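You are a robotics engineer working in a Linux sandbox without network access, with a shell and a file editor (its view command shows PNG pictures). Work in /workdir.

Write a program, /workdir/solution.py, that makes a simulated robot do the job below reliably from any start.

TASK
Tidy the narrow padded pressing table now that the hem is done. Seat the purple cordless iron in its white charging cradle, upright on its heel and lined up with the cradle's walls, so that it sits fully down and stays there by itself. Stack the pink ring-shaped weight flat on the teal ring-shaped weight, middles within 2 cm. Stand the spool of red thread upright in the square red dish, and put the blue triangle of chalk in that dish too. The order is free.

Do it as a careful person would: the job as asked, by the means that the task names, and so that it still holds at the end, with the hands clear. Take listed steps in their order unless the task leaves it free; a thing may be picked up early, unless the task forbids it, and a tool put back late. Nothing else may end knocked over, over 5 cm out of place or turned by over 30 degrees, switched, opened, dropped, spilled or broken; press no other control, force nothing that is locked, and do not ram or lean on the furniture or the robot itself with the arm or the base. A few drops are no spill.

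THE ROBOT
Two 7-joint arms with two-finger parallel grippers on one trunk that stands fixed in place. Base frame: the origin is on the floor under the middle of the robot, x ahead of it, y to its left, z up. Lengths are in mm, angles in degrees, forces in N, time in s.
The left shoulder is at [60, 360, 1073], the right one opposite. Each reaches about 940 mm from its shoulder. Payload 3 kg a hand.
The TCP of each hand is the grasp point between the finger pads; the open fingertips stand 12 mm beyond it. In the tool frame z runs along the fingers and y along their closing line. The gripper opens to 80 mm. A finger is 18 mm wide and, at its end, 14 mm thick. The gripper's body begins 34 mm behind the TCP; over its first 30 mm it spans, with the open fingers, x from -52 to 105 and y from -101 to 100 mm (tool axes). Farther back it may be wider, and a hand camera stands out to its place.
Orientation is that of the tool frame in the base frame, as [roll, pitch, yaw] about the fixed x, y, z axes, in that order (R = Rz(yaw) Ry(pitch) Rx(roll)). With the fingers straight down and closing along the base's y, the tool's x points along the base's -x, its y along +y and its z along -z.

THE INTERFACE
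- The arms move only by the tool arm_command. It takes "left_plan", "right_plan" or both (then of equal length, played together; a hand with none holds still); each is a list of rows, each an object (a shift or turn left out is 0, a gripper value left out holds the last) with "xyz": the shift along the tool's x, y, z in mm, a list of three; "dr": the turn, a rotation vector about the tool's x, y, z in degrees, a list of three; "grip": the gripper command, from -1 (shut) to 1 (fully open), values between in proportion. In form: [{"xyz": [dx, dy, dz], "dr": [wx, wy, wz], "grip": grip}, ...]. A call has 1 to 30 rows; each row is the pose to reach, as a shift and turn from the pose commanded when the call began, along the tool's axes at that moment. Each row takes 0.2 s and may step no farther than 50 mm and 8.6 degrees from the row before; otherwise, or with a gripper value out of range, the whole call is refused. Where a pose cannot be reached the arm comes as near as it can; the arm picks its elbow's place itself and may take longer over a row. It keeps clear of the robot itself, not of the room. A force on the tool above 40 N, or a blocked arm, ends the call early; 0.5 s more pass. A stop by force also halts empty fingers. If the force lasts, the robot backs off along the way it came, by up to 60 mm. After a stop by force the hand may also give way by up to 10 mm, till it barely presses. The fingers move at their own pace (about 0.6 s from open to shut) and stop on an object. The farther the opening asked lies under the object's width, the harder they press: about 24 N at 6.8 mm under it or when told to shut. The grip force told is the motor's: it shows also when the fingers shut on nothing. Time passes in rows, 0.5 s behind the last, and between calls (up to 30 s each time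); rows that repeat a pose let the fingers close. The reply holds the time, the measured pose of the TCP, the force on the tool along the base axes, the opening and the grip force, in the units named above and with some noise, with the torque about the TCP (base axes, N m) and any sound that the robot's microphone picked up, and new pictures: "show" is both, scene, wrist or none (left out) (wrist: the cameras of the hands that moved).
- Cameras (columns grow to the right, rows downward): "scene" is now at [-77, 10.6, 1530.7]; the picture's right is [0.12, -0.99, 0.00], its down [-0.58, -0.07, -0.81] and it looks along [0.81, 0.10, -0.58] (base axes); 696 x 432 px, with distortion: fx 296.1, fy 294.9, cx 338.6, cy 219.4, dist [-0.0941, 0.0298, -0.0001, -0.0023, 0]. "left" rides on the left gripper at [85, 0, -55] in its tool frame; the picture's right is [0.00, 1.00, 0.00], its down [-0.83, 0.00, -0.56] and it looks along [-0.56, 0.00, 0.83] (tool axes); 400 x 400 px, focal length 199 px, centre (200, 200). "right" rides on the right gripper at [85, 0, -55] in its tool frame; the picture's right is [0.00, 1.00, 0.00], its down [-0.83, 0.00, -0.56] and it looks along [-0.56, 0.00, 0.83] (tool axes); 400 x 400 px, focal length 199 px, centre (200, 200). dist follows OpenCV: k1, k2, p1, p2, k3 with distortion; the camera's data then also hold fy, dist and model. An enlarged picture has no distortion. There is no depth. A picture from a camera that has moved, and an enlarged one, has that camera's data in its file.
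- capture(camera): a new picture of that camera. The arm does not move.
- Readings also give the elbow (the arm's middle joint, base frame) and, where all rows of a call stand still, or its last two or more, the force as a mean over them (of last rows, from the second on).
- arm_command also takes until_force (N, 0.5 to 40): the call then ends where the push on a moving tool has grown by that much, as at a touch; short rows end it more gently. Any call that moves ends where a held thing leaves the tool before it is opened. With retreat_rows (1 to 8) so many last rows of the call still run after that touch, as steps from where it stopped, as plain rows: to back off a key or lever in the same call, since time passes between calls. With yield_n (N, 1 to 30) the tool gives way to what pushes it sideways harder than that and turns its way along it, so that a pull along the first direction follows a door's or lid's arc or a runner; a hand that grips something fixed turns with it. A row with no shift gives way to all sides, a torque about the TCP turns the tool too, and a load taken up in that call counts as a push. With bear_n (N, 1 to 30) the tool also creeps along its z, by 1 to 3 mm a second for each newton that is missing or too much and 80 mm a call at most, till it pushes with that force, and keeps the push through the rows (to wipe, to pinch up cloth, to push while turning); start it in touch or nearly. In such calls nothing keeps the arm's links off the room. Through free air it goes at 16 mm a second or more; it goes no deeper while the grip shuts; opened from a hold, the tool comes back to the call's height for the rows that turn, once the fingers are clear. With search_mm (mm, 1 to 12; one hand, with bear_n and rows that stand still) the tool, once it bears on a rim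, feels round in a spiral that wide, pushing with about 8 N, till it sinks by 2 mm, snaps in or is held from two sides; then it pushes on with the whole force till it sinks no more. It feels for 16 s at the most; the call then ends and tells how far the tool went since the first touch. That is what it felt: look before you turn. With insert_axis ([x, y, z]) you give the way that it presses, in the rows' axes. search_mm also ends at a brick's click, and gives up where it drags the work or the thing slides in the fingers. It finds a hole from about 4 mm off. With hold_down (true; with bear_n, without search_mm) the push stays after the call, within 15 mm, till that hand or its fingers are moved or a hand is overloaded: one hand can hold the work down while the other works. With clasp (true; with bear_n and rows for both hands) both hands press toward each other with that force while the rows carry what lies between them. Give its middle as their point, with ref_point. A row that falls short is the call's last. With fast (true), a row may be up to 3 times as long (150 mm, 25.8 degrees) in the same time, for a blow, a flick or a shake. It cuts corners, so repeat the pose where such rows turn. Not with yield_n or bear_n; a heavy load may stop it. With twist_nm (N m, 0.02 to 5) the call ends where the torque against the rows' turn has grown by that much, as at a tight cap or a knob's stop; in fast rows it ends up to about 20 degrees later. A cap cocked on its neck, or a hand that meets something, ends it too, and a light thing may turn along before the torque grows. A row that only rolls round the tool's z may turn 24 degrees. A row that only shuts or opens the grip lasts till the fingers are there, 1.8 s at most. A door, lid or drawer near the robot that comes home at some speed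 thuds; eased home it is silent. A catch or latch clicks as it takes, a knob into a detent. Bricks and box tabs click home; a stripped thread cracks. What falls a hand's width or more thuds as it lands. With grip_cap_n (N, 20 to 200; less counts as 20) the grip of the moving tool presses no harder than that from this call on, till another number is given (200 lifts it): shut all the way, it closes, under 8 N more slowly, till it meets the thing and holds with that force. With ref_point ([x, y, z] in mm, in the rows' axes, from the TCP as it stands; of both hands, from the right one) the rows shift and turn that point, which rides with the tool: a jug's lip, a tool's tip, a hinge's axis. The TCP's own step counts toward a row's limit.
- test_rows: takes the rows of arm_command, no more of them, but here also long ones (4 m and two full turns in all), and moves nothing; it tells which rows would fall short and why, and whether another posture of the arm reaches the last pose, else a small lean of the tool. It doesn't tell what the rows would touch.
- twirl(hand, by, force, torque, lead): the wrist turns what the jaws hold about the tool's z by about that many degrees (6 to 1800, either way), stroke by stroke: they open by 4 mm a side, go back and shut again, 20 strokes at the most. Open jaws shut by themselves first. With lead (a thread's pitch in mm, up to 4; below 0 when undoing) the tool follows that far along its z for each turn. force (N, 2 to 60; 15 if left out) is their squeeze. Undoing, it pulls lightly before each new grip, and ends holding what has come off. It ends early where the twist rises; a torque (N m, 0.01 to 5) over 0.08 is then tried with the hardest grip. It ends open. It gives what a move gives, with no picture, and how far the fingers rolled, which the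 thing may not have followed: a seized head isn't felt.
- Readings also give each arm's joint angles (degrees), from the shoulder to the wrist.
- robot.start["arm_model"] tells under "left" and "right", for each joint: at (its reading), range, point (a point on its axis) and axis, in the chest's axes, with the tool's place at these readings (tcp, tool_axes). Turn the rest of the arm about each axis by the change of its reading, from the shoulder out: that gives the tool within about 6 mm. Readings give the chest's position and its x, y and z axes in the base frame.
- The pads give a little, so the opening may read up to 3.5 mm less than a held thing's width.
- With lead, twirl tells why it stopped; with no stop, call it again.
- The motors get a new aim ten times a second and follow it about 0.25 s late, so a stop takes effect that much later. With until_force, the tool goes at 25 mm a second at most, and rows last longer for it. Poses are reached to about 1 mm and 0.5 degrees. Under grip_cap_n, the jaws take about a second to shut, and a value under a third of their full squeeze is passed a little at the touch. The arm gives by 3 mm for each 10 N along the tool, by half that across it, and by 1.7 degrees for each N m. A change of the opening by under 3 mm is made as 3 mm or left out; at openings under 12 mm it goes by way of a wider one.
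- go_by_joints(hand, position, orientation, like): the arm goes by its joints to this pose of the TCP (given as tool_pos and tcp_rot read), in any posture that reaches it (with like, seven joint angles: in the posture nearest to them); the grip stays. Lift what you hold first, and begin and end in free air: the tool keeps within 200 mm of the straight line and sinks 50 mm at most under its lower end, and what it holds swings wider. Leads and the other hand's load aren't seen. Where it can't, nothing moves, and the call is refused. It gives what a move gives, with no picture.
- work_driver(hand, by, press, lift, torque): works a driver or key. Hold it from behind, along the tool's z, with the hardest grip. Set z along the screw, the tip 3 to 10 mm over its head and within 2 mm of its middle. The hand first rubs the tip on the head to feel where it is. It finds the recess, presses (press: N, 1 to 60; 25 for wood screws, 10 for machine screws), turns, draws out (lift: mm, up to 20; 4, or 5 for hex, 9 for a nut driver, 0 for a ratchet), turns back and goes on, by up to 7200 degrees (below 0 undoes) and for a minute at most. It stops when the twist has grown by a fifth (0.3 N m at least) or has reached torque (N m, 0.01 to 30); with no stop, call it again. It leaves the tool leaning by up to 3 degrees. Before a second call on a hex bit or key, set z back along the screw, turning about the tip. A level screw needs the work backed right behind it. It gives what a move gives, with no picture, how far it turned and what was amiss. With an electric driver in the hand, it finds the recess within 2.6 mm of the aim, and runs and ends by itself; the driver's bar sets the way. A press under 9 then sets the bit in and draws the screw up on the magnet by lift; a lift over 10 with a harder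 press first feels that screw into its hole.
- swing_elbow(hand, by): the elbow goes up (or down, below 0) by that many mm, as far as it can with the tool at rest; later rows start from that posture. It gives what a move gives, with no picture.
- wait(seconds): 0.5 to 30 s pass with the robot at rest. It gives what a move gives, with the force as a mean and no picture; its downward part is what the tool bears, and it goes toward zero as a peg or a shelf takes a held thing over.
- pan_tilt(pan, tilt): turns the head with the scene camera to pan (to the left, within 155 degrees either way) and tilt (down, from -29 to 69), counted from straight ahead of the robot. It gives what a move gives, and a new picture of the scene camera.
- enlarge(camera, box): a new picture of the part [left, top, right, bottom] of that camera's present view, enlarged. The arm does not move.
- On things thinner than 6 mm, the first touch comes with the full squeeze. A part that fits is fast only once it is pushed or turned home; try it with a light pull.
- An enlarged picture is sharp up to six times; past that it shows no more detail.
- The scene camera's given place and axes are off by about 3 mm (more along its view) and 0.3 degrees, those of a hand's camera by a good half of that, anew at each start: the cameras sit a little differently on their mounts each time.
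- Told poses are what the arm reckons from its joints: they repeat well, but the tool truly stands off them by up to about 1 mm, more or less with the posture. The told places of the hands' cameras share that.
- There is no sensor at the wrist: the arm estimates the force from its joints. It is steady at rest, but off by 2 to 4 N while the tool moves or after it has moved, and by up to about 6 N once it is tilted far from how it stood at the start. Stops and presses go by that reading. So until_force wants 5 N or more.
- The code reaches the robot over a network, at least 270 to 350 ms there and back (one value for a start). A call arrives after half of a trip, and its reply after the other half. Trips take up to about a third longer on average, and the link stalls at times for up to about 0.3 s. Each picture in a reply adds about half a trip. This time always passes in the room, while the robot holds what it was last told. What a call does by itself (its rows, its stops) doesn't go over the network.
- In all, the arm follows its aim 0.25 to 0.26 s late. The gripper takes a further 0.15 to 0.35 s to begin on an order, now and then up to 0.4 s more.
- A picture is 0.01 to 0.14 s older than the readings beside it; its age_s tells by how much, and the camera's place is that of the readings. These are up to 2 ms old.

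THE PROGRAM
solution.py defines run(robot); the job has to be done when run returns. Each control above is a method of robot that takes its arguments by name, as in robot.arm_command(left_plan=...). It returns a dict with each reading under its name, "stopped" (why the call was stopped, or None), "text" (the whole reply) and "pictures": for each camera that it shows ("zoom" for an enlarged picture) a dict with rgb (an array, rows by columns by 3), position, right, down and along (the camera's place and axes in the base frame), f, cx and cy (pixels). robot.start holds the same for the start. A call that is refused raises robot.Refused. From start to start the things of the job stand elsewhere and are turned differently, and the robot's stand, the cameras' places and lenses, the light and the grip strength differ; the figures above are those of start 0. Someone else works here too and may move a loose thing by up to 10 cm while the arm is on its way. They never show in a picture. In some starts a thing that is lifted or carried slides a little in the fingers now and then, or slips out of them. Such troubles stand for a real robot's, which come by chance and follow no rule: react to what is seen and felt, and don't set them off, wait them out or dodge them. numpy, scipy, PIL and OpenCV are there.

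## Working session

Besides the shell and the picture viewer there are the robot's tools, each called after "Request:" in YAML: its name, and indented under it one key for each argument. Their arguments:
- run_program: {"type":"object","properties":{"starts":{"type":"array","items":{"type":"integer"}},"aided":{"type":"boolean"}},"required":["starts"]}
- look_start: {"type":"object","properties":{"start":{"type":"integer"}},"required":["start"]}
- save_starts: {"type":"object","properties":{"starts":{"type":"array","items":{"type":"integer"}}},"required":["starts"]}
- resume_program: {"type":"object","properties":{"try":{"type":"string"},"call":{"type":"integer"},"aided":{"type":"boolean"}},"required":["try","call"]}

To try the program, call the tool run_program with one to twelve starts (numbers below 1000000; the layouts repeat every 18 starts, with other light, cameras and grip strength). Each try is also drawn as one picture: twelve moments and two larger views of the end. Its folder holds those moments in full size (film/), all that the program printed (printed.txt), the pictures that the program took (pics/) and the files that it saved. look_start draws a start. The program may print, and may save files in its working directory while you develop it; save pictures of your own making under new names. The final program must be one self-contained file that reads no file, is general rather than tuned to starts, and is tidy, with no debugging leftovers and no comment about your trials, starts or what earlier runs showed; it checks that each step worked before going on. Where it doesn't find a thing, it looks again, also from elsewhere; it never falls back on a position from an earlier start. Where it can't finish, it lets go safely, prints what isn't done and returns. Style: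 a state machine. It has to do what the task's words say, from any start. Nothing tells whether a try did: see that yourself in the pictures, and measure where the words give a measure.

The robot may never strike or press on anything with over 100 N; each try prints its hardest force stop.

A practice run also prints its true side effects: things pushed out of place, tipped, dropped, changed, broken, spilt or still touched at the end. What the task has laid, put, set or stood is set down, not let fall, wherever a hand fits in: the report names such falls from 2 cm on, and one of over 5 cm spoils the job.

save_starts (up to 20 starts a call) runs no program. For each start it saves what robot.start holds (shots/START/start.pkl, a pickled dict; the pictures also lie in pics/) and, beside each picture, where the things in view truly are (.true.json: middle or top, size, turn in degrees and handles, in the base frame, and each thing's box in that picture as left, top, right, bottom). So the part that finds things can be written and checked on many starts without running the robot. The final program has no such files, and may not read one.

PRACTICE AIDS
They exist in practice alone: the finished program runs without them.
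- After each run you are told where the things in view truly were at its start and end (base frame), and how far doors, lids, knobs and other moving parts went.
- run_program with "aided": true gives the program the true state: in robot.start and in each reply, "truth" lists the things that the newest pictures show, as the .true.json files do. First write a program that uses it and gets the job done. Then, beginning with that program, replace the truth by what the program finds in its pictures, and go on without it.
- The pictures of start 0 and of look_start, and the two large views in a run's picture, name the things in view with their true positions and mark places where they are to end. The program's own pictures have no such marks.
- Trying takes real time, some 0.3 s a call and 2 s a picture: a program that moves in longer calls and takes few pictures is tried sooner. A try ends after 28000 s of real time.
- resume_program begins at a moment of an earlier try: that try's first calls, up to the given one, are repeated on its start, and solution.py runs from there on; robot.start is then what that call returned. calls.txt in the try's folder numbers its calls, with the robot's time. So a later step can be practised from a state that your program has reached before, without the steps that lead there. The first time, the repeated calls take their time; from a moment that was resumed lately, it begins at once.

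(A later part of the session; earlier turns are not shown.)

```bash
cd /workdir && wc -l solution.py dev/src/*.py dev/wrap.py && cat dev/src/a_geom.py dev/src/b_see.py
```

```text
  1138 solution.py
   225 dev/src/a_geom.py
   190 dev/src/b_see.py
   127 dev/src/c_arm.py
   163 dev/src/d_plan.py
   342 dev/src/e_job.py
    89 dev/wrap.py
  2274 total
from dataclasses import dataclass, field

import cv2
import numpy as np
from scipy.ndimage import gaussian_filter1d
from scipy.spatial import ConvexHull
from scipy.spatial.transform import Rotation

TABLE = 897.0                               # height of the table's top
ZONE = ((190.0, 1010.0), (-330.0, 310.0))   # x and y range in which things are looked for
X, Y, Z = np.eye(3)


# ------------------------------------------------------------------ poses (4 x 4, mm, degrees)

def shift(vector):
    out = np.eye(4)
    out[:3, 3] = vector
    return out


def turn(vector):
    out = np.eye(4)
    out[:3, :3] = Rotation.from_rotvec(vector, degrees=True).as_matrix()
    return out


def placed(x, y, z, yaw=0.0):
    return shift((x, y, z)) @ turn(Z * yaw)


def inverse(pose):
    return np.linalg.inv(pose)


def moved(pose, points):
    return np.asarray(points, float) @ pose[:3, :3].T + pose[:3, 3]


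def rotvec(pose):
    return Rotation.from_matrix(pose[:3, :3]).as_rotvec(degrees=True)


def heading(vector):
    return np.degrees(np.arctan2(vector[1], vector[0]))


def yaw_of(pose):
    return heading(pose[:3, 0])


def wrapped(angle, period=360.0):
    return (angle + period / 2) % period - period / 2


def norm(vector):
    return float(np.linalg.norm(vector))


def apart(a, b):
    """Level distance between two poses."""
    return norm(a[:2, 3] - b[:2, 3])


# ------------------------------------------------------------------ shapes

def circle(radius, count=28):
    angles = np.linspace(0, 2 * np.pi, count, endpoint=False)
    return radius * np.column_stack([np.cos(angles), np.sin(angles)])


def rounded(corners, radius):
    points = (np.asarray(corners, float)[:, None] + circle(radius, 12)).reshape(-1, 2)
    return points[ConvexHull(points).vertices]


def oblong(x, y, radius=0.0):
    corners = np.array([(1, 1), (-1, 1), (-1, -1), (1, -1)]) * (x / 2 - radius, y / 2 - radius)
    return rounded(corners, radius) if radius else corners


def level(outline, *heights):
    return np.array([(x, y, z) for z in heights for x, y in outline], float)


def mirrored(points):
    return np.vstack([points, np.array(points) * (1, -1, 1)])


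def bevelled(outline, bottom, top, bevel):
    """A level plate with its lower and upper edges cut back."""
    middle = outline.mean(0)
    inner = outline - bevel * (outline - middle) / np.linalg.norm(outline - middle, axis=1)[:, None]
    return np.vstack([level(outline, bottom + bevel, top - bevel), level(inner, bottom, top)])


def layer(x0, x1, bevel, half_outline):
    """An upright plate that is the same on both sides of y = 0."""
    outline = np.array(half_outline + [(-y, z) for y, z in half_outline], float)
    inner = outline - bevel * np.column_stack([np.sign(outline[:, 0]) * (np.abs(outline[:, 0]) > 5),
                                               (outline[:, 1] > 200) * 1.5 - (outline[:, 1] < 20)])
    return np.vstack([level(outline, x0 + bevel, x1 - bevel), level(inner, x0, x1)])[:, [2, 0, 1]]


def along_line(a, b, spacing=3.0):
    """Points on a segment, each with the piece of the segment that it stands for."""
    count = max(1, round(norm(b - a) / spacing))
    return [np.r_[a + (b - a) * (k + 0.5) / count, (b - a) / count] for k in range(count)]


class Solid:
    """A convex piece of a thing. With a wall it is hollow and open at its top; a smooth one shows no creases."""

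    def __init__(self, points, wall=0.0, smooth=False):
        hull = ConvexHull(points)
        self.planes = np.unique(hull.equations.round(4), axis=0)
        self.wall = wall
        edges = []
        for i, neighbours in enumerate(hull.neighbors):
            for k, j in enumerate(neighbours):
                n1, n2 = hull.equations[i, :3], hull.equations[j, :3]
                if j > i and n1 @ n2 < 0.9999:
                    a, b = hull.points[np.delete(hull.simplices[i], k)]
                    crease = not smooth and n1 @ n2 < 0.5
                    edges += [np.r_[piece, n1, n2, crease] for piece in along_line(a, b)]
        self.edges = np.array(edges)

    def contour(self, eye):
        rays = eye - self.edges[:, :3]
        front1 = (rays * self.edges[:, 6:9]).sum(1) > 0
        front2 = (rays * self.edges[:, 9:12]).sum(1) > 0
        return self.edges[(front1 != front2) | (front1 & (self.edges[:, 12] > 0)), :6]

    def hides(self, points, eye, grown):
        start = points @ self.planes[:, :3].T + self.planes[:, 3] - grown
        slope = (eye - points) @ self.planes[:, :3].T
        cross = -start / np.where(np.abs(slope) < 1e-9, 1e-9, slope)
        enters = np.where(slope < 0, cross, 0.0).max(1).clip(0)
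        leaves = np.where(slope >= 0, cross, 1.0)
        hidden = enters < leaves.min(1).clip(None, 1)
        if self.wall:
            hidden &= (enters > 0) | (self.planes[leaves.argmin(1), 2] < 0.99)
        return hidden

    def distance(self, points):
        gaps = points @ self.planes[:, :3].T + self.planes[:, 3]
        if not self.wall:
            return gaps.max(1)
        sides = gaps[:, np.abs(self.planes[:, 2]) < 0.1].max(1)
        return np.maximum(gaps.max(1), -sides - self.wall)


@dataclass
class Shape:
    """What a thing looks like. Its origin is the middle of its foot."""
    solids: list
    period: float = 0.0                         # turn after which it looks the same; 0 if round
    top: float = 0.0                            # its height
    rims: list = field(default_factory=list)    # outlines on its flat top, the outer one first
    skins: list = field(default_factory=list)   # (colour, points on the surface, share of them that must show it)
    core: list = field(default_factory=list)    # (colour, height, radius) of level discs that stand out so coloured

    def __post_init__(self):
        loops = [level(rim, self.top) for rim in self.rims[1:]]
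        self.points = np.vstack([solid.edges[::3, :3] for solid in self.solids])
        self.marks = np.array([piece for loop in loops for a, b in zip(loop, np.roll(loop, 1, 0))
                               for piece in along_line(a, b)]).reshape(-1, 6)


def ring_shape(colour):
    skin = np.vstack([level(circle(32), 4, 10), level(circle(22, 14), 14)])
    return Shape([Solid(level(circle(32), 0, 14))], 0, 14, [circle(32), circle(11, 16)],
                 [(colour, skin, 0.45)], [(colour, 12, 30)])


def iron_shape():
    """Upright on its heel; x runs from the sole to the handle."""
    handle = [level(circle(10.5, 12) + (x, 0), z) for x, z in ((30.3, 50), (36, 116), (31, 157), (21.5, 186))]
    solids = [layer(-49, -45, 0, [(39, 13), (43, 87), (29.3, 186), (1, 247)]),
              layer(-43, -26.3, 3.5, [(38.2, 0.5), (42.5, 89), (28.5, 188), (1, 246)]),
              layer(-20, 3, 3.5, [(35, 5.5), (39, 89), (26.8, 189), (1, 239)]),
              mirrored([(4.3, 17.5, 154), (28.8, 19, 169), (26, 16.5, 178), (1.8, 9.5, 222.5)]),
              mirrored([(2.5, 32, 33), (36.3, 31.5, 33), (3, 26, 60.5), (30, 20, 52)]),
              bevelled(oblong(61.3, 70, 6) + (11.1, 0), 2, 30, 4)]
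    solids += [np.vstack(pair) for pair in zip(handle, handle[1:])]
    return Shape([Solid(points, smooth=True) for points in solids], 360, 250,
                 core=[('purple', z, 14) for z in (10, 50, 100, 150, 200, 235)])


def finger_solids(opening):
    """Both fingers in the tool frame, each as a pad, a slanting bar and a root in two parts."""
    sections = [[(0, -4.5), (0, 10.5), (13.5, 10.5), (14, -4.5)], [(7.5, -4.5), (14, -4.5), (26, -20), (17.5, -20)],
                [(17.5, -20), (26, -20), (26, -34), (17.5, -34)], [(11, -23.5), (18, -22), (18, -34), (11, -34)]]
    return [Solid([(x, (y + opening / 2) * side, z) for x in (-9, 9) for y, z in section])
            for section in sections for side in (1, -1)]


def hand_solids(opening):
    return finger_solids(opening) + [Solid(np.vstack([level(oblong(40, 204), -34), level(oblong(64, 204), -75)]))]


TRIANGLE = rounded([(0, 15.5), (-13.42, -7.75), (13.42, -7.75)], 7)
SHAPES = {
    'iron': iron_shape(),
    'dish': Shape([Solid(np.vstack([level(oblong(88.5, 88.5, 6), 4, 25), level(oblong(82, 82, 6), 0)]), 3, True)],
                  90, 25, [oblong(88.5, 88.5, 6)],
                  [('bright red', np.vstack([level(oblong(86, 86, 12), 25), level(oblong(70, 70, 15), 4)]), 0.6)],
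                  [('bright red', 18, 44)]),
    'teal ring': ring_shape('teal'),
    'pink ring': ring_shape('pink'),
    'spool': Shape([Solid(level(circle(15.6, 16), 49, 52)), Solid(level(circle(12.8, 24), 5, 49), smooth=True),
                    Solid(level(circle(15.6, 16), 0, 2.5))], 0, 52, [circle(15.6, 16), circle(4.3, 10)],
                   [('red', level(circle(12.8, 16), 14, 24, 34), 0.4), ('white', level(circle(10, 12), 52), 0.7)],
                   [('red', 12, 12), ('red', 28, 12), ('white', 52, 15)]),
    'chalk': Shape([Solid(bevelled(TRIANGLE, 0, 8, 1.5), smooth=True)], 120, 8, [TRIANGLE],
                   [('blue', level(np.vstack([TRIANGLE * 0.7, TRIANGLE[::3] * 0.3]), 8), 0.7)], [('blue', 6, 16)]),
    'cradle': Shape([Solid(bevelled(oblong(129, 119, 7.5), 0, 30, 6), smooth=True),
                     Solid(level(oblong(116, 108), 30, 44), wall=8)], 180, 44, [oblong(116, 108), oblong(100, 92)],
                    [('white', np.vstack([level(oblong(108, 100, 20), 44), level(oblong(80, 70, 30), 30)]), 0.9)]),
}
COLOURS = {   # hue, its half range, the least and the most saturation
    'purple': (310, 20, 0.20, 2), 'pink': (338, 18, 0.10, 2), 'red': (1, 14, 0.17, 2), 'bright red': (0, 8, 0.4, 2),
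    'teal': (186, 22, 0.14, 2), 'blue': (218, 18, 0.12, 2), 'white': (0, 360, -1, 0.25)}


# ------------------------------------------------------------------ seeing

def sampled(image, pixels):
    pixels = np.atleast_3d(pixels).astype(np.float32) - 0.5
    return cv2.remap(image, pixels[..., 0], pixels[..., 1], cv2.INTER_LINEAR)


def edge_field(rgb, blur=0.8):
    """For each pixel (cos 2a, sin 2a) of the edge's normal; 1 long on a clear edge, 0 off it."""
    red, green, blue = cv2.split(cv2.GaussianBlur(rgb, (0, 0), blur))
    layers = cv2.merge([(red + green + blue) / 3, red - green, blue - green])
    gx, gy = cv2.Scharr(layers, -1, 1, 0) / 32, cv2.Scharr(layers, -1, 0, 1) / 32
    strongest = cv2.dilate((gx * gx + gy * gy).sum(2), np.ones((5, 5)))
    floor = (0.02 * cv2.blur(layers[..., 0], (9, 9)) + 0.5) ** 2
    return np.dstack([(gx * gx - gy * gy).sum(2), 2 * (gx * gy).sum(2)]) / (strongest + floor)[..., None]


def doubled(normals):
    return np.column_stack([normals[:, 0] ** 2 - normals[:, 1] ** 2, 2 * normals[:, 0] * normals[:, 1]])


@dataclass
class Match:
    pose: np.ndarray
    score: float = 0.0     # share of the visible contour that lies on edges, less for wrong colours
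    visible: float = 0.0   # share of the contour that is in view


class View:
    """One picture, in which shapes are searched and fitted. Screens are (pose, solids) that may hide them."""

    def __init__(self, picture, screens=()):
        self.picture = picture
        self.screens = list(screens)
        self.eye = np.array(picture['position'], float)
        self.axes = np.array([picture[key] for key in ('right', 'down', 'along')], float)
        rgb = picture['rgb'].astype(np.float32)
        high, low = rgb.max(2), rgb.min(2)
        grey = rgb[(high - low < 0.2 * high) & (high > 50) & (high < 235)]
        white = grey.mean(0) if len(grey) > 500 else np.ones(3, np.float32)
        self.rgb = rgb * (white.mean() / white)
        self.size = np.array(rgb.shape[1::-1])
        self.hsv = cv2.cvtColor(cv2.GaussianBlur(self.rgb, (0, 0), 0.8) / 255, cv2.COLOR_RGB2HSV)
        self.edges = edge_field(self.rgb)
        self.tints = {}

    def pixels(self, points):
        x, y, z = np.moveaxis((points - self.eye) @ self.axes.T, -1, 0)
        x, y = x / z.clip(1), y / z.clip(1)
        if 'dist' in self.picture:
            r2 = (x * x + y * y).clip(0, 2)
            gain = 1 + self.picture['dist'][0] * r2 + self.picture['dist'][1] * r2 * r2
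            x, y = x * gain, y * gain
        return np.stack([x, y], -1) * self.picture['f'] + (self.picture['cx'], self.picture['cy'])

    def tint(self, colour):
        if colour not in self.tints:
            hue, span, least, most = COLOURS[colour]
            near = (span - np.abs(wrapped(self.hsv[..., 0] - hue))) / 6
            strong = np.minimum(self.hsv[..., 1] - least, most - self.hsv[..., 1]) / 0.08
            self.tints[colour] = (near + 0.5).clip(0, 1) * (strong + 0.5).clip(0, 1)
        return self.tints[colour]

    def unhidden(self, points, screens, grown):
        pixels = self.pixels(points)
        shown = ((pixels > 2) & (pixels < self.size - 2)).all(1)
        for pose, solids in self.screens + screens:
            local, eye = moved(inverse(pose), points), moved(inverse(pose), self.eye)
            for solid in solids:
                shown &= ~solid.hides(local, eye, grown)
        return shown

    def facing(self, shape, pose, points):
        """Which of a shape's own points it does not hide itself."""
        eye = moved(inverse(pose), self.eye)
        return ~np.any([solid.hides(points, eye, -0.6) for solid in shape.solids], 0)

    def contour(self, shape, pose, screens):
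        """The visible contour: points, their normals and lengths in the picture, and its share of all."""
        eye = moved(inverse(pose), self.eye)
        pieces = np.vstack([solid.contour(eye) for solid in shape.solids] + [shape.marks])
        pieces = pieces[self.facing(shape, pose, pieces[:, :3])]
        points, steps = moved(pose, pieces[:, :3]), pieces[:, 3:] @ pose[:3, :3].T
        shown = self.unhidden(points, screens, 1.0)
        points, steps = points[shown], steps[shown]
        tangents = self.pixels(points + steps / 2) - self.pixels(points - steps / 2)
        lengths = np.linalg.norm(tangents, axis=1) + 1e-6
        return points, tangents[:, ::-1] * (1, -1) / lengths[:, None], lengths, shown.sum() / max(1, len(shown))

    def profiles(self, points, normals, offsets):
        """How much of an edge like the expected one lies at these offsets across the contour."""
        pixels = self.pixels(points)[:, None] + normals[:, None] * offsets[:, None]
        return (sampled(self.edges, pixels) * doubled(normals)[:, None]).sum(2).clip(-0.2)

    def nudge(self, shape, pose, screens, freedom, step):
        """The best pose on a grid of 9 steps along each freedom (a shift and a turn about the origin)."""
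        points, normals, lengths, _ = self.contour(shape, pose, screens)
        if len(points) < 8:
            return pose, 0.0
        flows = freedom[:, None, :3] + np.cross(np.radians(freedom[:, None, 3:]), points - pose[:3, 3])
        rates = ((self.pixels(points + flows * 0.1) - self.pixels(points)) * normals).sum(2) * 10 * step
        grid = np.stack(np.meshgrid(*[np.arange(-4, 5)] * len(freedom)), -1).reshape(-1, len(freedom))
        reach = int(min(4 * np.abs(rates).sum(0).max() + 2, 150))
        profiles = self.profiles(points, normals, np.arange(-4 * reach, 4 * reach + 1) / 4)
        profiles = gaussian_filter1d(profiles, max(1.0, 2 * np.abs(rates).max(0).mean()), axis=1)
        index = np.rint(grid @ rates * 4 + 4 * reach).astype(int).clip(0, 8 * reach)
        scores = profiles[np.arange(len(points)), index] @ lengths / lengths.sum()
        best = np.argmax(scores - 2e-4 * (grid ** 2).sum(1))
        twist = grid[best] @ freedom * step
        return shift(pose[:3, 3] + twist[:3]) @ turn(twist[3:]) @ shift(-pose[:3, 3]) @ pose, scores[best]

    def judge(self, shape, pose, screens):
        """Edges that all run one way prove little, so each direction counts alike."""
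        points, normals, lengths, visible = self.contour(shape, pose, screens)
        if len(points) < 8:
            return Match(pose)
        slack = max(0.7, 0.7 * self.picture['f'] / norm(pose[:3, 3] - self.eye))
        on_edge = self.profiles(points, normals, np.linspace(-slack, slack, 7)).max(1).clip(0)
        found = np.linalg.det((normals.T * lengths * on_edge) @ normals)
        expected = np.linalg.det((normals.T * lengths) @ normals + np.eye(2) * 0.02 * lengths.sum())
        score = np.sqrt(max(found, 0) / expected) * min(1.0, visible / 0.2)
        for colour, skin, needed in shape.skins:
            skin = moved(pose, skin[self.facing(shape, pose, skin)])
            skin = skin[self.unhidden(skin, screens, 1.0)]
            share = sampled(self.tint(colour), self.pixels(skin)[None]).mean() if len(skin) > 2 else 0.8 * needed
            score *= min(1.0, share / needed)
        return Match(pose, score, visible)

    def fit(self, shape, guesses, screens, freedom=None, steps=(2.0, 0.8, 0.3, 0.12)):
        if freedom is None:
            freedom = np.eye(6)[[0, 1, 5] if shape.period else [0, 1]]
        rough = sorted((self.nudge(shape, guess, screens, freedom, steps[0]) for guess in guesses),
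                       key=lambda result: -result[1])
        matches = []
        for pose, _ in rough[:3]:
            for step in steps[1:]:
                pose, _ = self.nudge(shape, pose, screens, freedom, step)
            matches.append(self.judge(shape, pose, screens))
        return max(matches, key=lambda match: match.score)

    def candidates(self, shape, zone, count=4, cell=2.0):
        """Places on the table where the picture, laid flat, answers best to the shape's colour and rims."""
        xs, ys = (np.arange(low - 70, high + 70, cell) for low, high in zone)
        plan = np.dstack(np.meshgrid(xs, ys))

        def flat(image, height):
            return sampled(image, self.pixels(np.dstack([plan, np.full(plan.shape[:2], TABLE + height)])))

        offsets = np.dstack(np.meshgrid(*[np.arange(-70, 71, cell)] * 2))
        radii = np.linalg.norm(offsets, axis=2)
        score = np.zeros(plan.shape[:2], np.float32)
        for colour, height, radius in shape.core:
            disc, band = radii < radius, (radii > radius + 8) & (radii < radius + 22)
            kernel = (disc / disc.sum() - band / band.sum()) / len(shape.core)
            score += cv2.filter2D(flat(self.tint(colour), height), -1, kernel)
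        if shape.rims:
            cosines, sines = cv2.split(cv2.GaussianBlur(edge_field(flat(self.rgb, shape.top), 0.6), (0, 0), 0.7))
            answers = []
            for yaw in np.arange(0, shape.period or 1, 6):
                loops = [moved(turn(Z * yaw), level(rim, 0)) for rim in shape.rims]
                pieces = np.array([piece for loop in loops for a, b in zip(loop, np.roll(loop, 1, 0))
                                   for piece in along_line(a, b, cell)])
                pieces = pieces[np.abs(pieces[:, :2]).max(1) < 70]
                weights = -doubled(pieces[:, 3:5] / np.linalg.norm(pieces[:, 3:5], axis=1)[:, None]) / len(pieces)
                kernels = np.zeros(radii.shape + (2,), np.float32)
                columns, rows = np.rint((pieces[:, :2] + 70) / cell).astype(int).T
                np.add.at(kernels, (rows, columns), weights)
                answers.append(cv2.filter2D(cosines, -1, kernels[..., 0]) + cv2.filter2D(sines, -1, kernels[..., 1]))
            score += 1.5 * np.max(answers, 0)
        pixels = self.pixels(np.dstack([plan, np.full(score.shape, TABLE)]))
        for values, (low, high) in ((plan, np.transpose(zone)), (pixels, (0, self.size))):
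            score[((values < low) | (values > high)).any(2)] = -1
        places = []
        for _ in range(count):
            place = plan[np.unravel_index(score.argmax(), score.shape)]
            score[np.linalg.norm(plan - place, axis=2) < 16] = -1
            places.append(place)
        return places

    def search(self, shape, zone, screens):
        yaws = np.arange(0, shape.period or 1, 15)
        return [self.fit(shape, [placed(x, y, TABLE, yaw) for yaw in yaws], screens)
                for x, y in self.candidates(shape, zone)]

    def raised(self, pose, height):
        """The pose that looks much the same but stands at this height."""
        ray = self.eye - pose[:3, 3]
        return shift(ray * (height - pose[2, 3]) / ray[2]) @ pose
```

```bash
cd /workdir && cat dev/src/c_arm.py dev/src/d_plan.py
```

```text
# ------------------------------------------------------------------ arms

DOWN = turn(Y * 180)   # fingers down, closing along the base's y, the camera on the robot's side
POSTURES = {'down': (6, -30, 3, 130, 0, 80, 8), 'level': (45, 0, 0, 140, -130, 56, -30)}   # of the right arm
TOUCH = 6.5   # force that counts as a touch


class Trouble(Exception):
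    """A step cannot go on as planned."""


def pointing(yaw, pitch):
    """The tool pointing along a heading, dipped by pitch, with its camera on top."""
    return turn(Z * yaw) @ turn(Y * (90 + pitch)) @ turn(Z * 180)


def backed(tool, distance):
    return tool @ shift(-Z * distance)


def between(a, b, share):
    delta = inverse(a) @ b
    return a @ shift(delta[:3, 3] * share) @ turn(rotvec(delta) * share)


def corners(zone, height=60):
    return np.array([(x, y, TABLE + z) for x in zone[0] for y in zone[1] for z in (0, height)])


def zoomed(robot, camera, view, points):
    """A new, sharper picture of the part of this view that holds these points."""
    pixels = view.pixels(points).clip(0, view.size)
    box = np.r_[pixels.min(0), pixels.max(0)].round().astype(int)
    if (box[2:] - box[:2]).min() < 16:
        box = np.r_[0, 0, view.size]
    return robot.enlarge(camera=camera, box=box.tolist())['pictures']['zoom']


class Arm:
    def __init__(self, robot, side, readings):
        self.robot, self.side, self.readings = robot, side, readings
        self.sign = 1 if side == 'left' else -1
        self.shoulder = shift((60, 360 * self.sign, 1073))
        self.home = shift((430, 360 * self.sign, 1250)) @ DOWN
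        self.first_view, self.first_tool = View(readings['pictures'][side]), self.tool
        self.camera_error = self.finger_offset()   # in the tool frame

    @property
    def tool(self):
        pose = shift(self.readings[self.side + '_tool_pos'])
        pose[:3, :3] = Rotation.from_euler('xyz', self.readings[self.side + '_tcp_rot'], degrees=True).as_matrix()
        return pose

    @property
    def width(self):
        return self.readings[self.side + '_gripper_width']

    @property
    def is_level(self):
        return self.tool[2, 0] > 0.7

    def finger_offset(self):
        """How far from their known place the fingers show, which tells how the camera sits on its mount."""
        tool, palm = self.tool, hand_solids(self.width)[-1:]
        match = self.first_view.fit(Shape(finger_solids(self.width)), [tool], [(tool, palm)],
                                    np.hstack([tool[:3, :3].T, np.zeros((3, 3))]), (1.4, 0.6, 0.25, 0.1))
        return (inverse(tool) @ match.pose)[:3, 3] * (match.score > 0.2)

    def play(self, rows, **options):
        self.readings.update(self.robot.arm_command(**{self.side + '_plan': rows}, **options))
        return self.readings['stopped']

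    def rows(self, goal, shares):
        delta = inverse(self.tool) @ goal
        return [{'xyz': (delta[:3, 3] * share).tolist(), 'dr': (rotvec(delta) * share).tolist()} for share in shares]

    def check_arrival(self, goal):
        miss = inverse(self.tool) @ goal
        if self.readings['stopped'] or norm(miss[:3, 3]) > 5 or norm(rotvec(miss)) > 3:
            raise Trouble(f'the {self.side} hand fell short: {self.readings["stopped"] or "out of reach"}')

    def move(self, goal, step=45.0):
        """Goes straight to a pose through free air, starting and ending gently."""
        delta = inverse(self.tool) @ goal
        count = int(np.ceil(np.pi / 2 * max(norm(delta[:3, 3]) / step, norm(rotvec(delta)) / 8, 0.5)))
        if count > 30:
            self.move(between(self.tool, goal, 0.5), step)
            return self.move(goal, step)
        self.play(self.rows(goal, (1 - np.cos(np.pi * np.arange(1, count + 1) / count)) / 2))
        return self.check_arrival(goal)

    def feel(self, goal, step):
        """Goes slowly towards a pose; tells whether something stopped the hand."""
        count = int(np.clip(np.ceil(norm(goal[:3, 3] - self.tool[:3, 3]) / step), 1, 30))
        return bool(self.play(self.rows(goal, np.arange(1, count + 1) / count), until_force=TOUCH))

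    def swing(self, goal, posture):
        """Changes between the fingers-down and the level posture."""
        joints = np.array(POSTURES[posture]) * np.where(np.arange(7) % 2, 1, -self.sign)
        angles = Rotation.from_matrix(goal[:3, :3]).as_euler('xyz', degrees=True)
        self.readings.update(self.robot.go_by_joints(
            hand=self.side, position=goal[:3, 3].tolist(), orientation=angles.tolist(), like=joints.tolist()))
        self.check_arrival(goal)

    def grip(self, opening):
        self.play([{'grip': float(np.clip(opening / 40 - 1, -1, 1))}] * 3)

    def park(self):
        tool = self.tool
        if self.is_level:
            self.move(shift((min(0, 430 - tool[0, 3]), 0, 1200 - tool[2, 3])) @ tool)
            self.swing(self.home, 'down')
        elif norm(tool[:3, 3] - self.home[:3, 3]) > 10:
            if tool[2, 3] < TABLE + 100:
                self.move(shift(Z * (TABLE + 110 - tool[2, 3])) @ tool)
            self.move(self.home)

    def view(self, points=None):
        """What the hand's camera sees now; enlarged to the given points, if any."""
        if points is None:
            picture = self.robot.capture(camera=self.side)['pictures'][self.side]
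        else:
            picture = zoomed(self.robot, self.side, self.first_view, moved(self.first_tool @ inverse(self.tool), points))
        picture = dict(picture, position=picture['position'] - self.tool[:3, :3] @ self.camera_error)
        return View(picture, [(self.tool, hand_solids(self.width))])


# ------------------------------------------------------------------ planning

@dataclass
class Step:
    thing: str
    base: str          # what it is put in or on
    words: str
    seat: float        # height of its foot above the table once it is there
    support: float     # how far off the base's middle it still rests at that height
    opening: float     # of the fingers on the way in
    widths: tuple      # range of the opening that shows a good hold
    stops: tuple       # distances before the grasp at which the hand looks
    attempts: int = 0


def steps():
    """The iron goes first, as it stands in the way; the chalk before the spool, as the palm needs the room."""
    return [Step('iron', 'cradle', 'seat the iron in its cradle', 30, 25, 61, (50, 60), (110, 55, 25, 0)),
            Step('chalk', 'dish', 'put the chalk in the dish', 4, 44, 54, (31, 43), (100, 40, 0)),
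            Step('spool', 'dish', 'stand the spool in the dish', 4, 44, 60, (21, 35), (100, 40, 0)),
            Step('pink ring', 'teal ring', 'stack the pink ring on the teal ring', 14, 30, 80, (55, 68), (100, 40, 0))]


HOOK = shift(X * 21) @ turn(Y * 8)   # takes the finger in the iron's loop up to its top, where it bears the weight
LOOSE = 57.2                         # opening at which the fingers can slide along the iron


def hand_points(opening):
    """Points all over the hand, its camera and the wrist, in the tool frame."""
    def block(xs, ys, zs):
        axes = [np.linspace(low, high, 2 + int((high - low) / 10)) for low, high in (xs, ys, zs)]
        return np.stack(np.meshgrid(*axes), -1).reshape(-1, 3)

    return np.vstack([solid.edges[::2, :3] for solid in finger_solids(opening)] + [
        block((-20, 20), (-102, 102), (-35, -34)), block((-32, 32), (-102, 102), (-100, -48)),
        block((20, 105), (-22, 22), (-75, -36)), block((-52, -20), (-22, 22), (-75, -50)),
        level(circle(58), *range(-260, -99, 20)), block((55, 92), (-30, 30), (-200, -110))])


def clearance(points, known, without=()):
    """Least distance between these points and the known things."""
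    gaps = [solid.distance(moved(inverse(pose), points[points[:, 2] < pose[2, 3] + SHAPES[name].top + 30]))
            for name, pose in known.items() if name not in without for solid in SHAPES[name].solids]
    return min([30.0] + [gap.min() for gap in gaps if len(gap)])


def grasps(name):
    """The tool's possible poses in the thing's own frame."""
    if name == 'iron':    # across the sole and the body, one finger where the handle's loop is widest
        return [shift((-22.5, -12 * side, 120)) @ pointing(90 * side, 8) for side in (1, -1)]
    if name == 'chalk':   # from a flat side to the corner opposite
        return [turn(Z * corner) @ placed(0, 3.9, 14, flip) @ DOWN for corner in (0, 120, 240) for flip in (0, 180)]
    height = 37.5 if name == 'spool' else 15   # the spool by its thread, under the upper flange
    return [placed(0, 0, height, yaw) @ DOWN for yaw in range(0, 360, 10)]


def goals(step, known):
    """The poses in which the thing may be set down."""
    base = known[step.base] @ shift(Z * step.seat)
    if step.thing == 'iron':   # the sole stands out on one side, so the play lies on the other
        return [base @ turn(Z * yaw) @ shift(X * 3.5) for yaw in (0, 180)]
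    if step.thing == 'chalk':
        return [base @ turn(Z * yaw) @ shift((x, -3.9, 0)) @ turn(Z * corner)
                for yaw in (0, 90, 180, 270) for x in (-14, 14) for corner in (0, 120, 240)]
    if step.thing == 'spool':
        foot = level(circle(15.6, 16), 4)
        spots = [base @ shift((x, y, 0)) for x in range(-22, 23, 2) for y in range(-22, 23, 2)]
        base = max(spots, key=lambda spot: clearance(moved(spot, foot), known, ('spool', 'iron', 'cradle')))
    return [base @ turn(Z * yaw) for yaw in range(0, 360, 10)]


def is_done(step, known):
    if step.thing not in known or step.base not in known:
        return False
    local = inverse(known[step.thing]) @ known[step.base]
    if abs(local[2, 3] + step.seat) > 3.5 or local[2, 2] < np.cos(np.radians(3.5)):
        return False
    if step.thing == 'iron':
        return -10 < local[0, 3] < 1 and abs(local[1, 3]) < 11 and abs(wrapped(yaw_of(local), 180)) < 6
    if step.thing == 'pink ring':
        return norm(local[:2, 3]) < 12
    return np.abs(inverse(local)[:2, 3]).max() < 35


def around(pose, reach):
    return tuple((value - reach, value + reach) for value in pose[:2, 3])


# ------------------------------------------------------------------ keeping track of the things

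SURE = 0.35   # least score of a match that is believed


class Table:
    """Where the things stand, as far as they have been seen."""

    def __init__(self, job_steps):
        self.known = {}    # name -> pose
        self.doubts = {}   # name -> how far off that pose may be
        self.steps = {step.thing: step for step in job_steps}

    def put(self, name, pose, height, doubt):
        """Notes that a thing should now stand level at this height under the given pose."""
        self.known[name], self.doubts[name] = placed(*pose[:2, 3], height, yaw_of(pose)), doubt

    def screens(self, name):
        return [(pose, SHAPES[other].solids) for other, pose in self.known.items() if other != name]

    def supported(self, view, name, match):
        """A match on the table that lies over the thing's base is fitted anew at the height of its seat."""
        step = self.steps.get(name)
        if step is None or step.base not in self.known:
            return match
        guess = view.raised(match.pose, TABLE + step.seat)
        if np.abs((inverse(self.known[step.base]) @ guess)[:2, 3]).max() > step.support:
            return match
        return view.fit(SHAPES[name], [guess], self.screens(name))

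    def is_possible(self, name, match):
        """Whether enough of a thing shows, and it does not stand inside another one."""
        partners = [name] + [other for step in self.steps.values() if name in (step.thing, step.base)
                             for other in (step.thing, step.base)]
        return match.visible > 0.4 and clearance(moved(match.pose, SHAPES[name].points), self.known, partners) > -12

    def find(self, view, name, wanted):
        """Tries the thing's last place; searches if it is wanted, or is missing from a place that is in view."""
        shape, screens = SHAPES[name], self.screens(name)
        stayed = Match(None)
        if name in self.known:
            stayed = view.fit(shape, [self.known[name]], screens)
        if not wanted and (stayed.score >= SURE + 0.1 or stayed.visible < 0.6):
            return stayed
        matches = [self.supported(view, name, match) for match in view.search(shape, ZONE, screens)]
        return max([stayed] + [match for match in matches if self.is_possible(name, match)],
                   key=lambda match: match.score + 0.04 * (match is stayed))

    def note(self, view, wanted=(), ignored=()):
        """Takes from a view the wanted things, and others that it shows better or elsewhere. Returns those seen."""
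        seen = set()
        for name, shape in SHAPES.items():
            match = Match(None) if name in ignored else self.find(view, name, name in wanted or name not in self.known)
            if match.score < SURE:
                continue
            seen.add(name)
            pose, last = match.pose, self.known.get(name)
            doubt = norm(pose[:3, 3] - view.eye) / 100 / match.visible ** 2
            if last is not None and shape.period:
                spin = yaw_of(inverse(last) @ pose)
                pose = pose @ turn(Z * (wrapped(spin, shape.period) - spin))
            if last is None or name in wanted or doubt < self.doubts[name] or apart(last, pose) > 2 * min(doubt, 10) + 4:
                self.known[name], self.doubts[name] = pose, doubt
        return seen

    def note_lean(self, view, name):
        """Lets a thing rise and lean across the line of sight, and keeps that pose if it plainly fits better."""
        shape, pose, screens = SHAPES[name], self.known[name], self.screens(name)
        ahead = (pose[:3, 3] - view.eye) * (1, 1, 0) / apart(pose, shift(view.eye))
        freedom = np.array([np.r_[np.cross(Z, ahead), 0, 0, 0], np.r_[Z, 0, 0, 0], np.r_[0, 0, 0, ahead]])
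        match = view.fit(shape, [pose], screens, freedom)
        if match.score > view.judge(shape, pose, screens).score + 0.15:
            self.known[name] = match.pose
```

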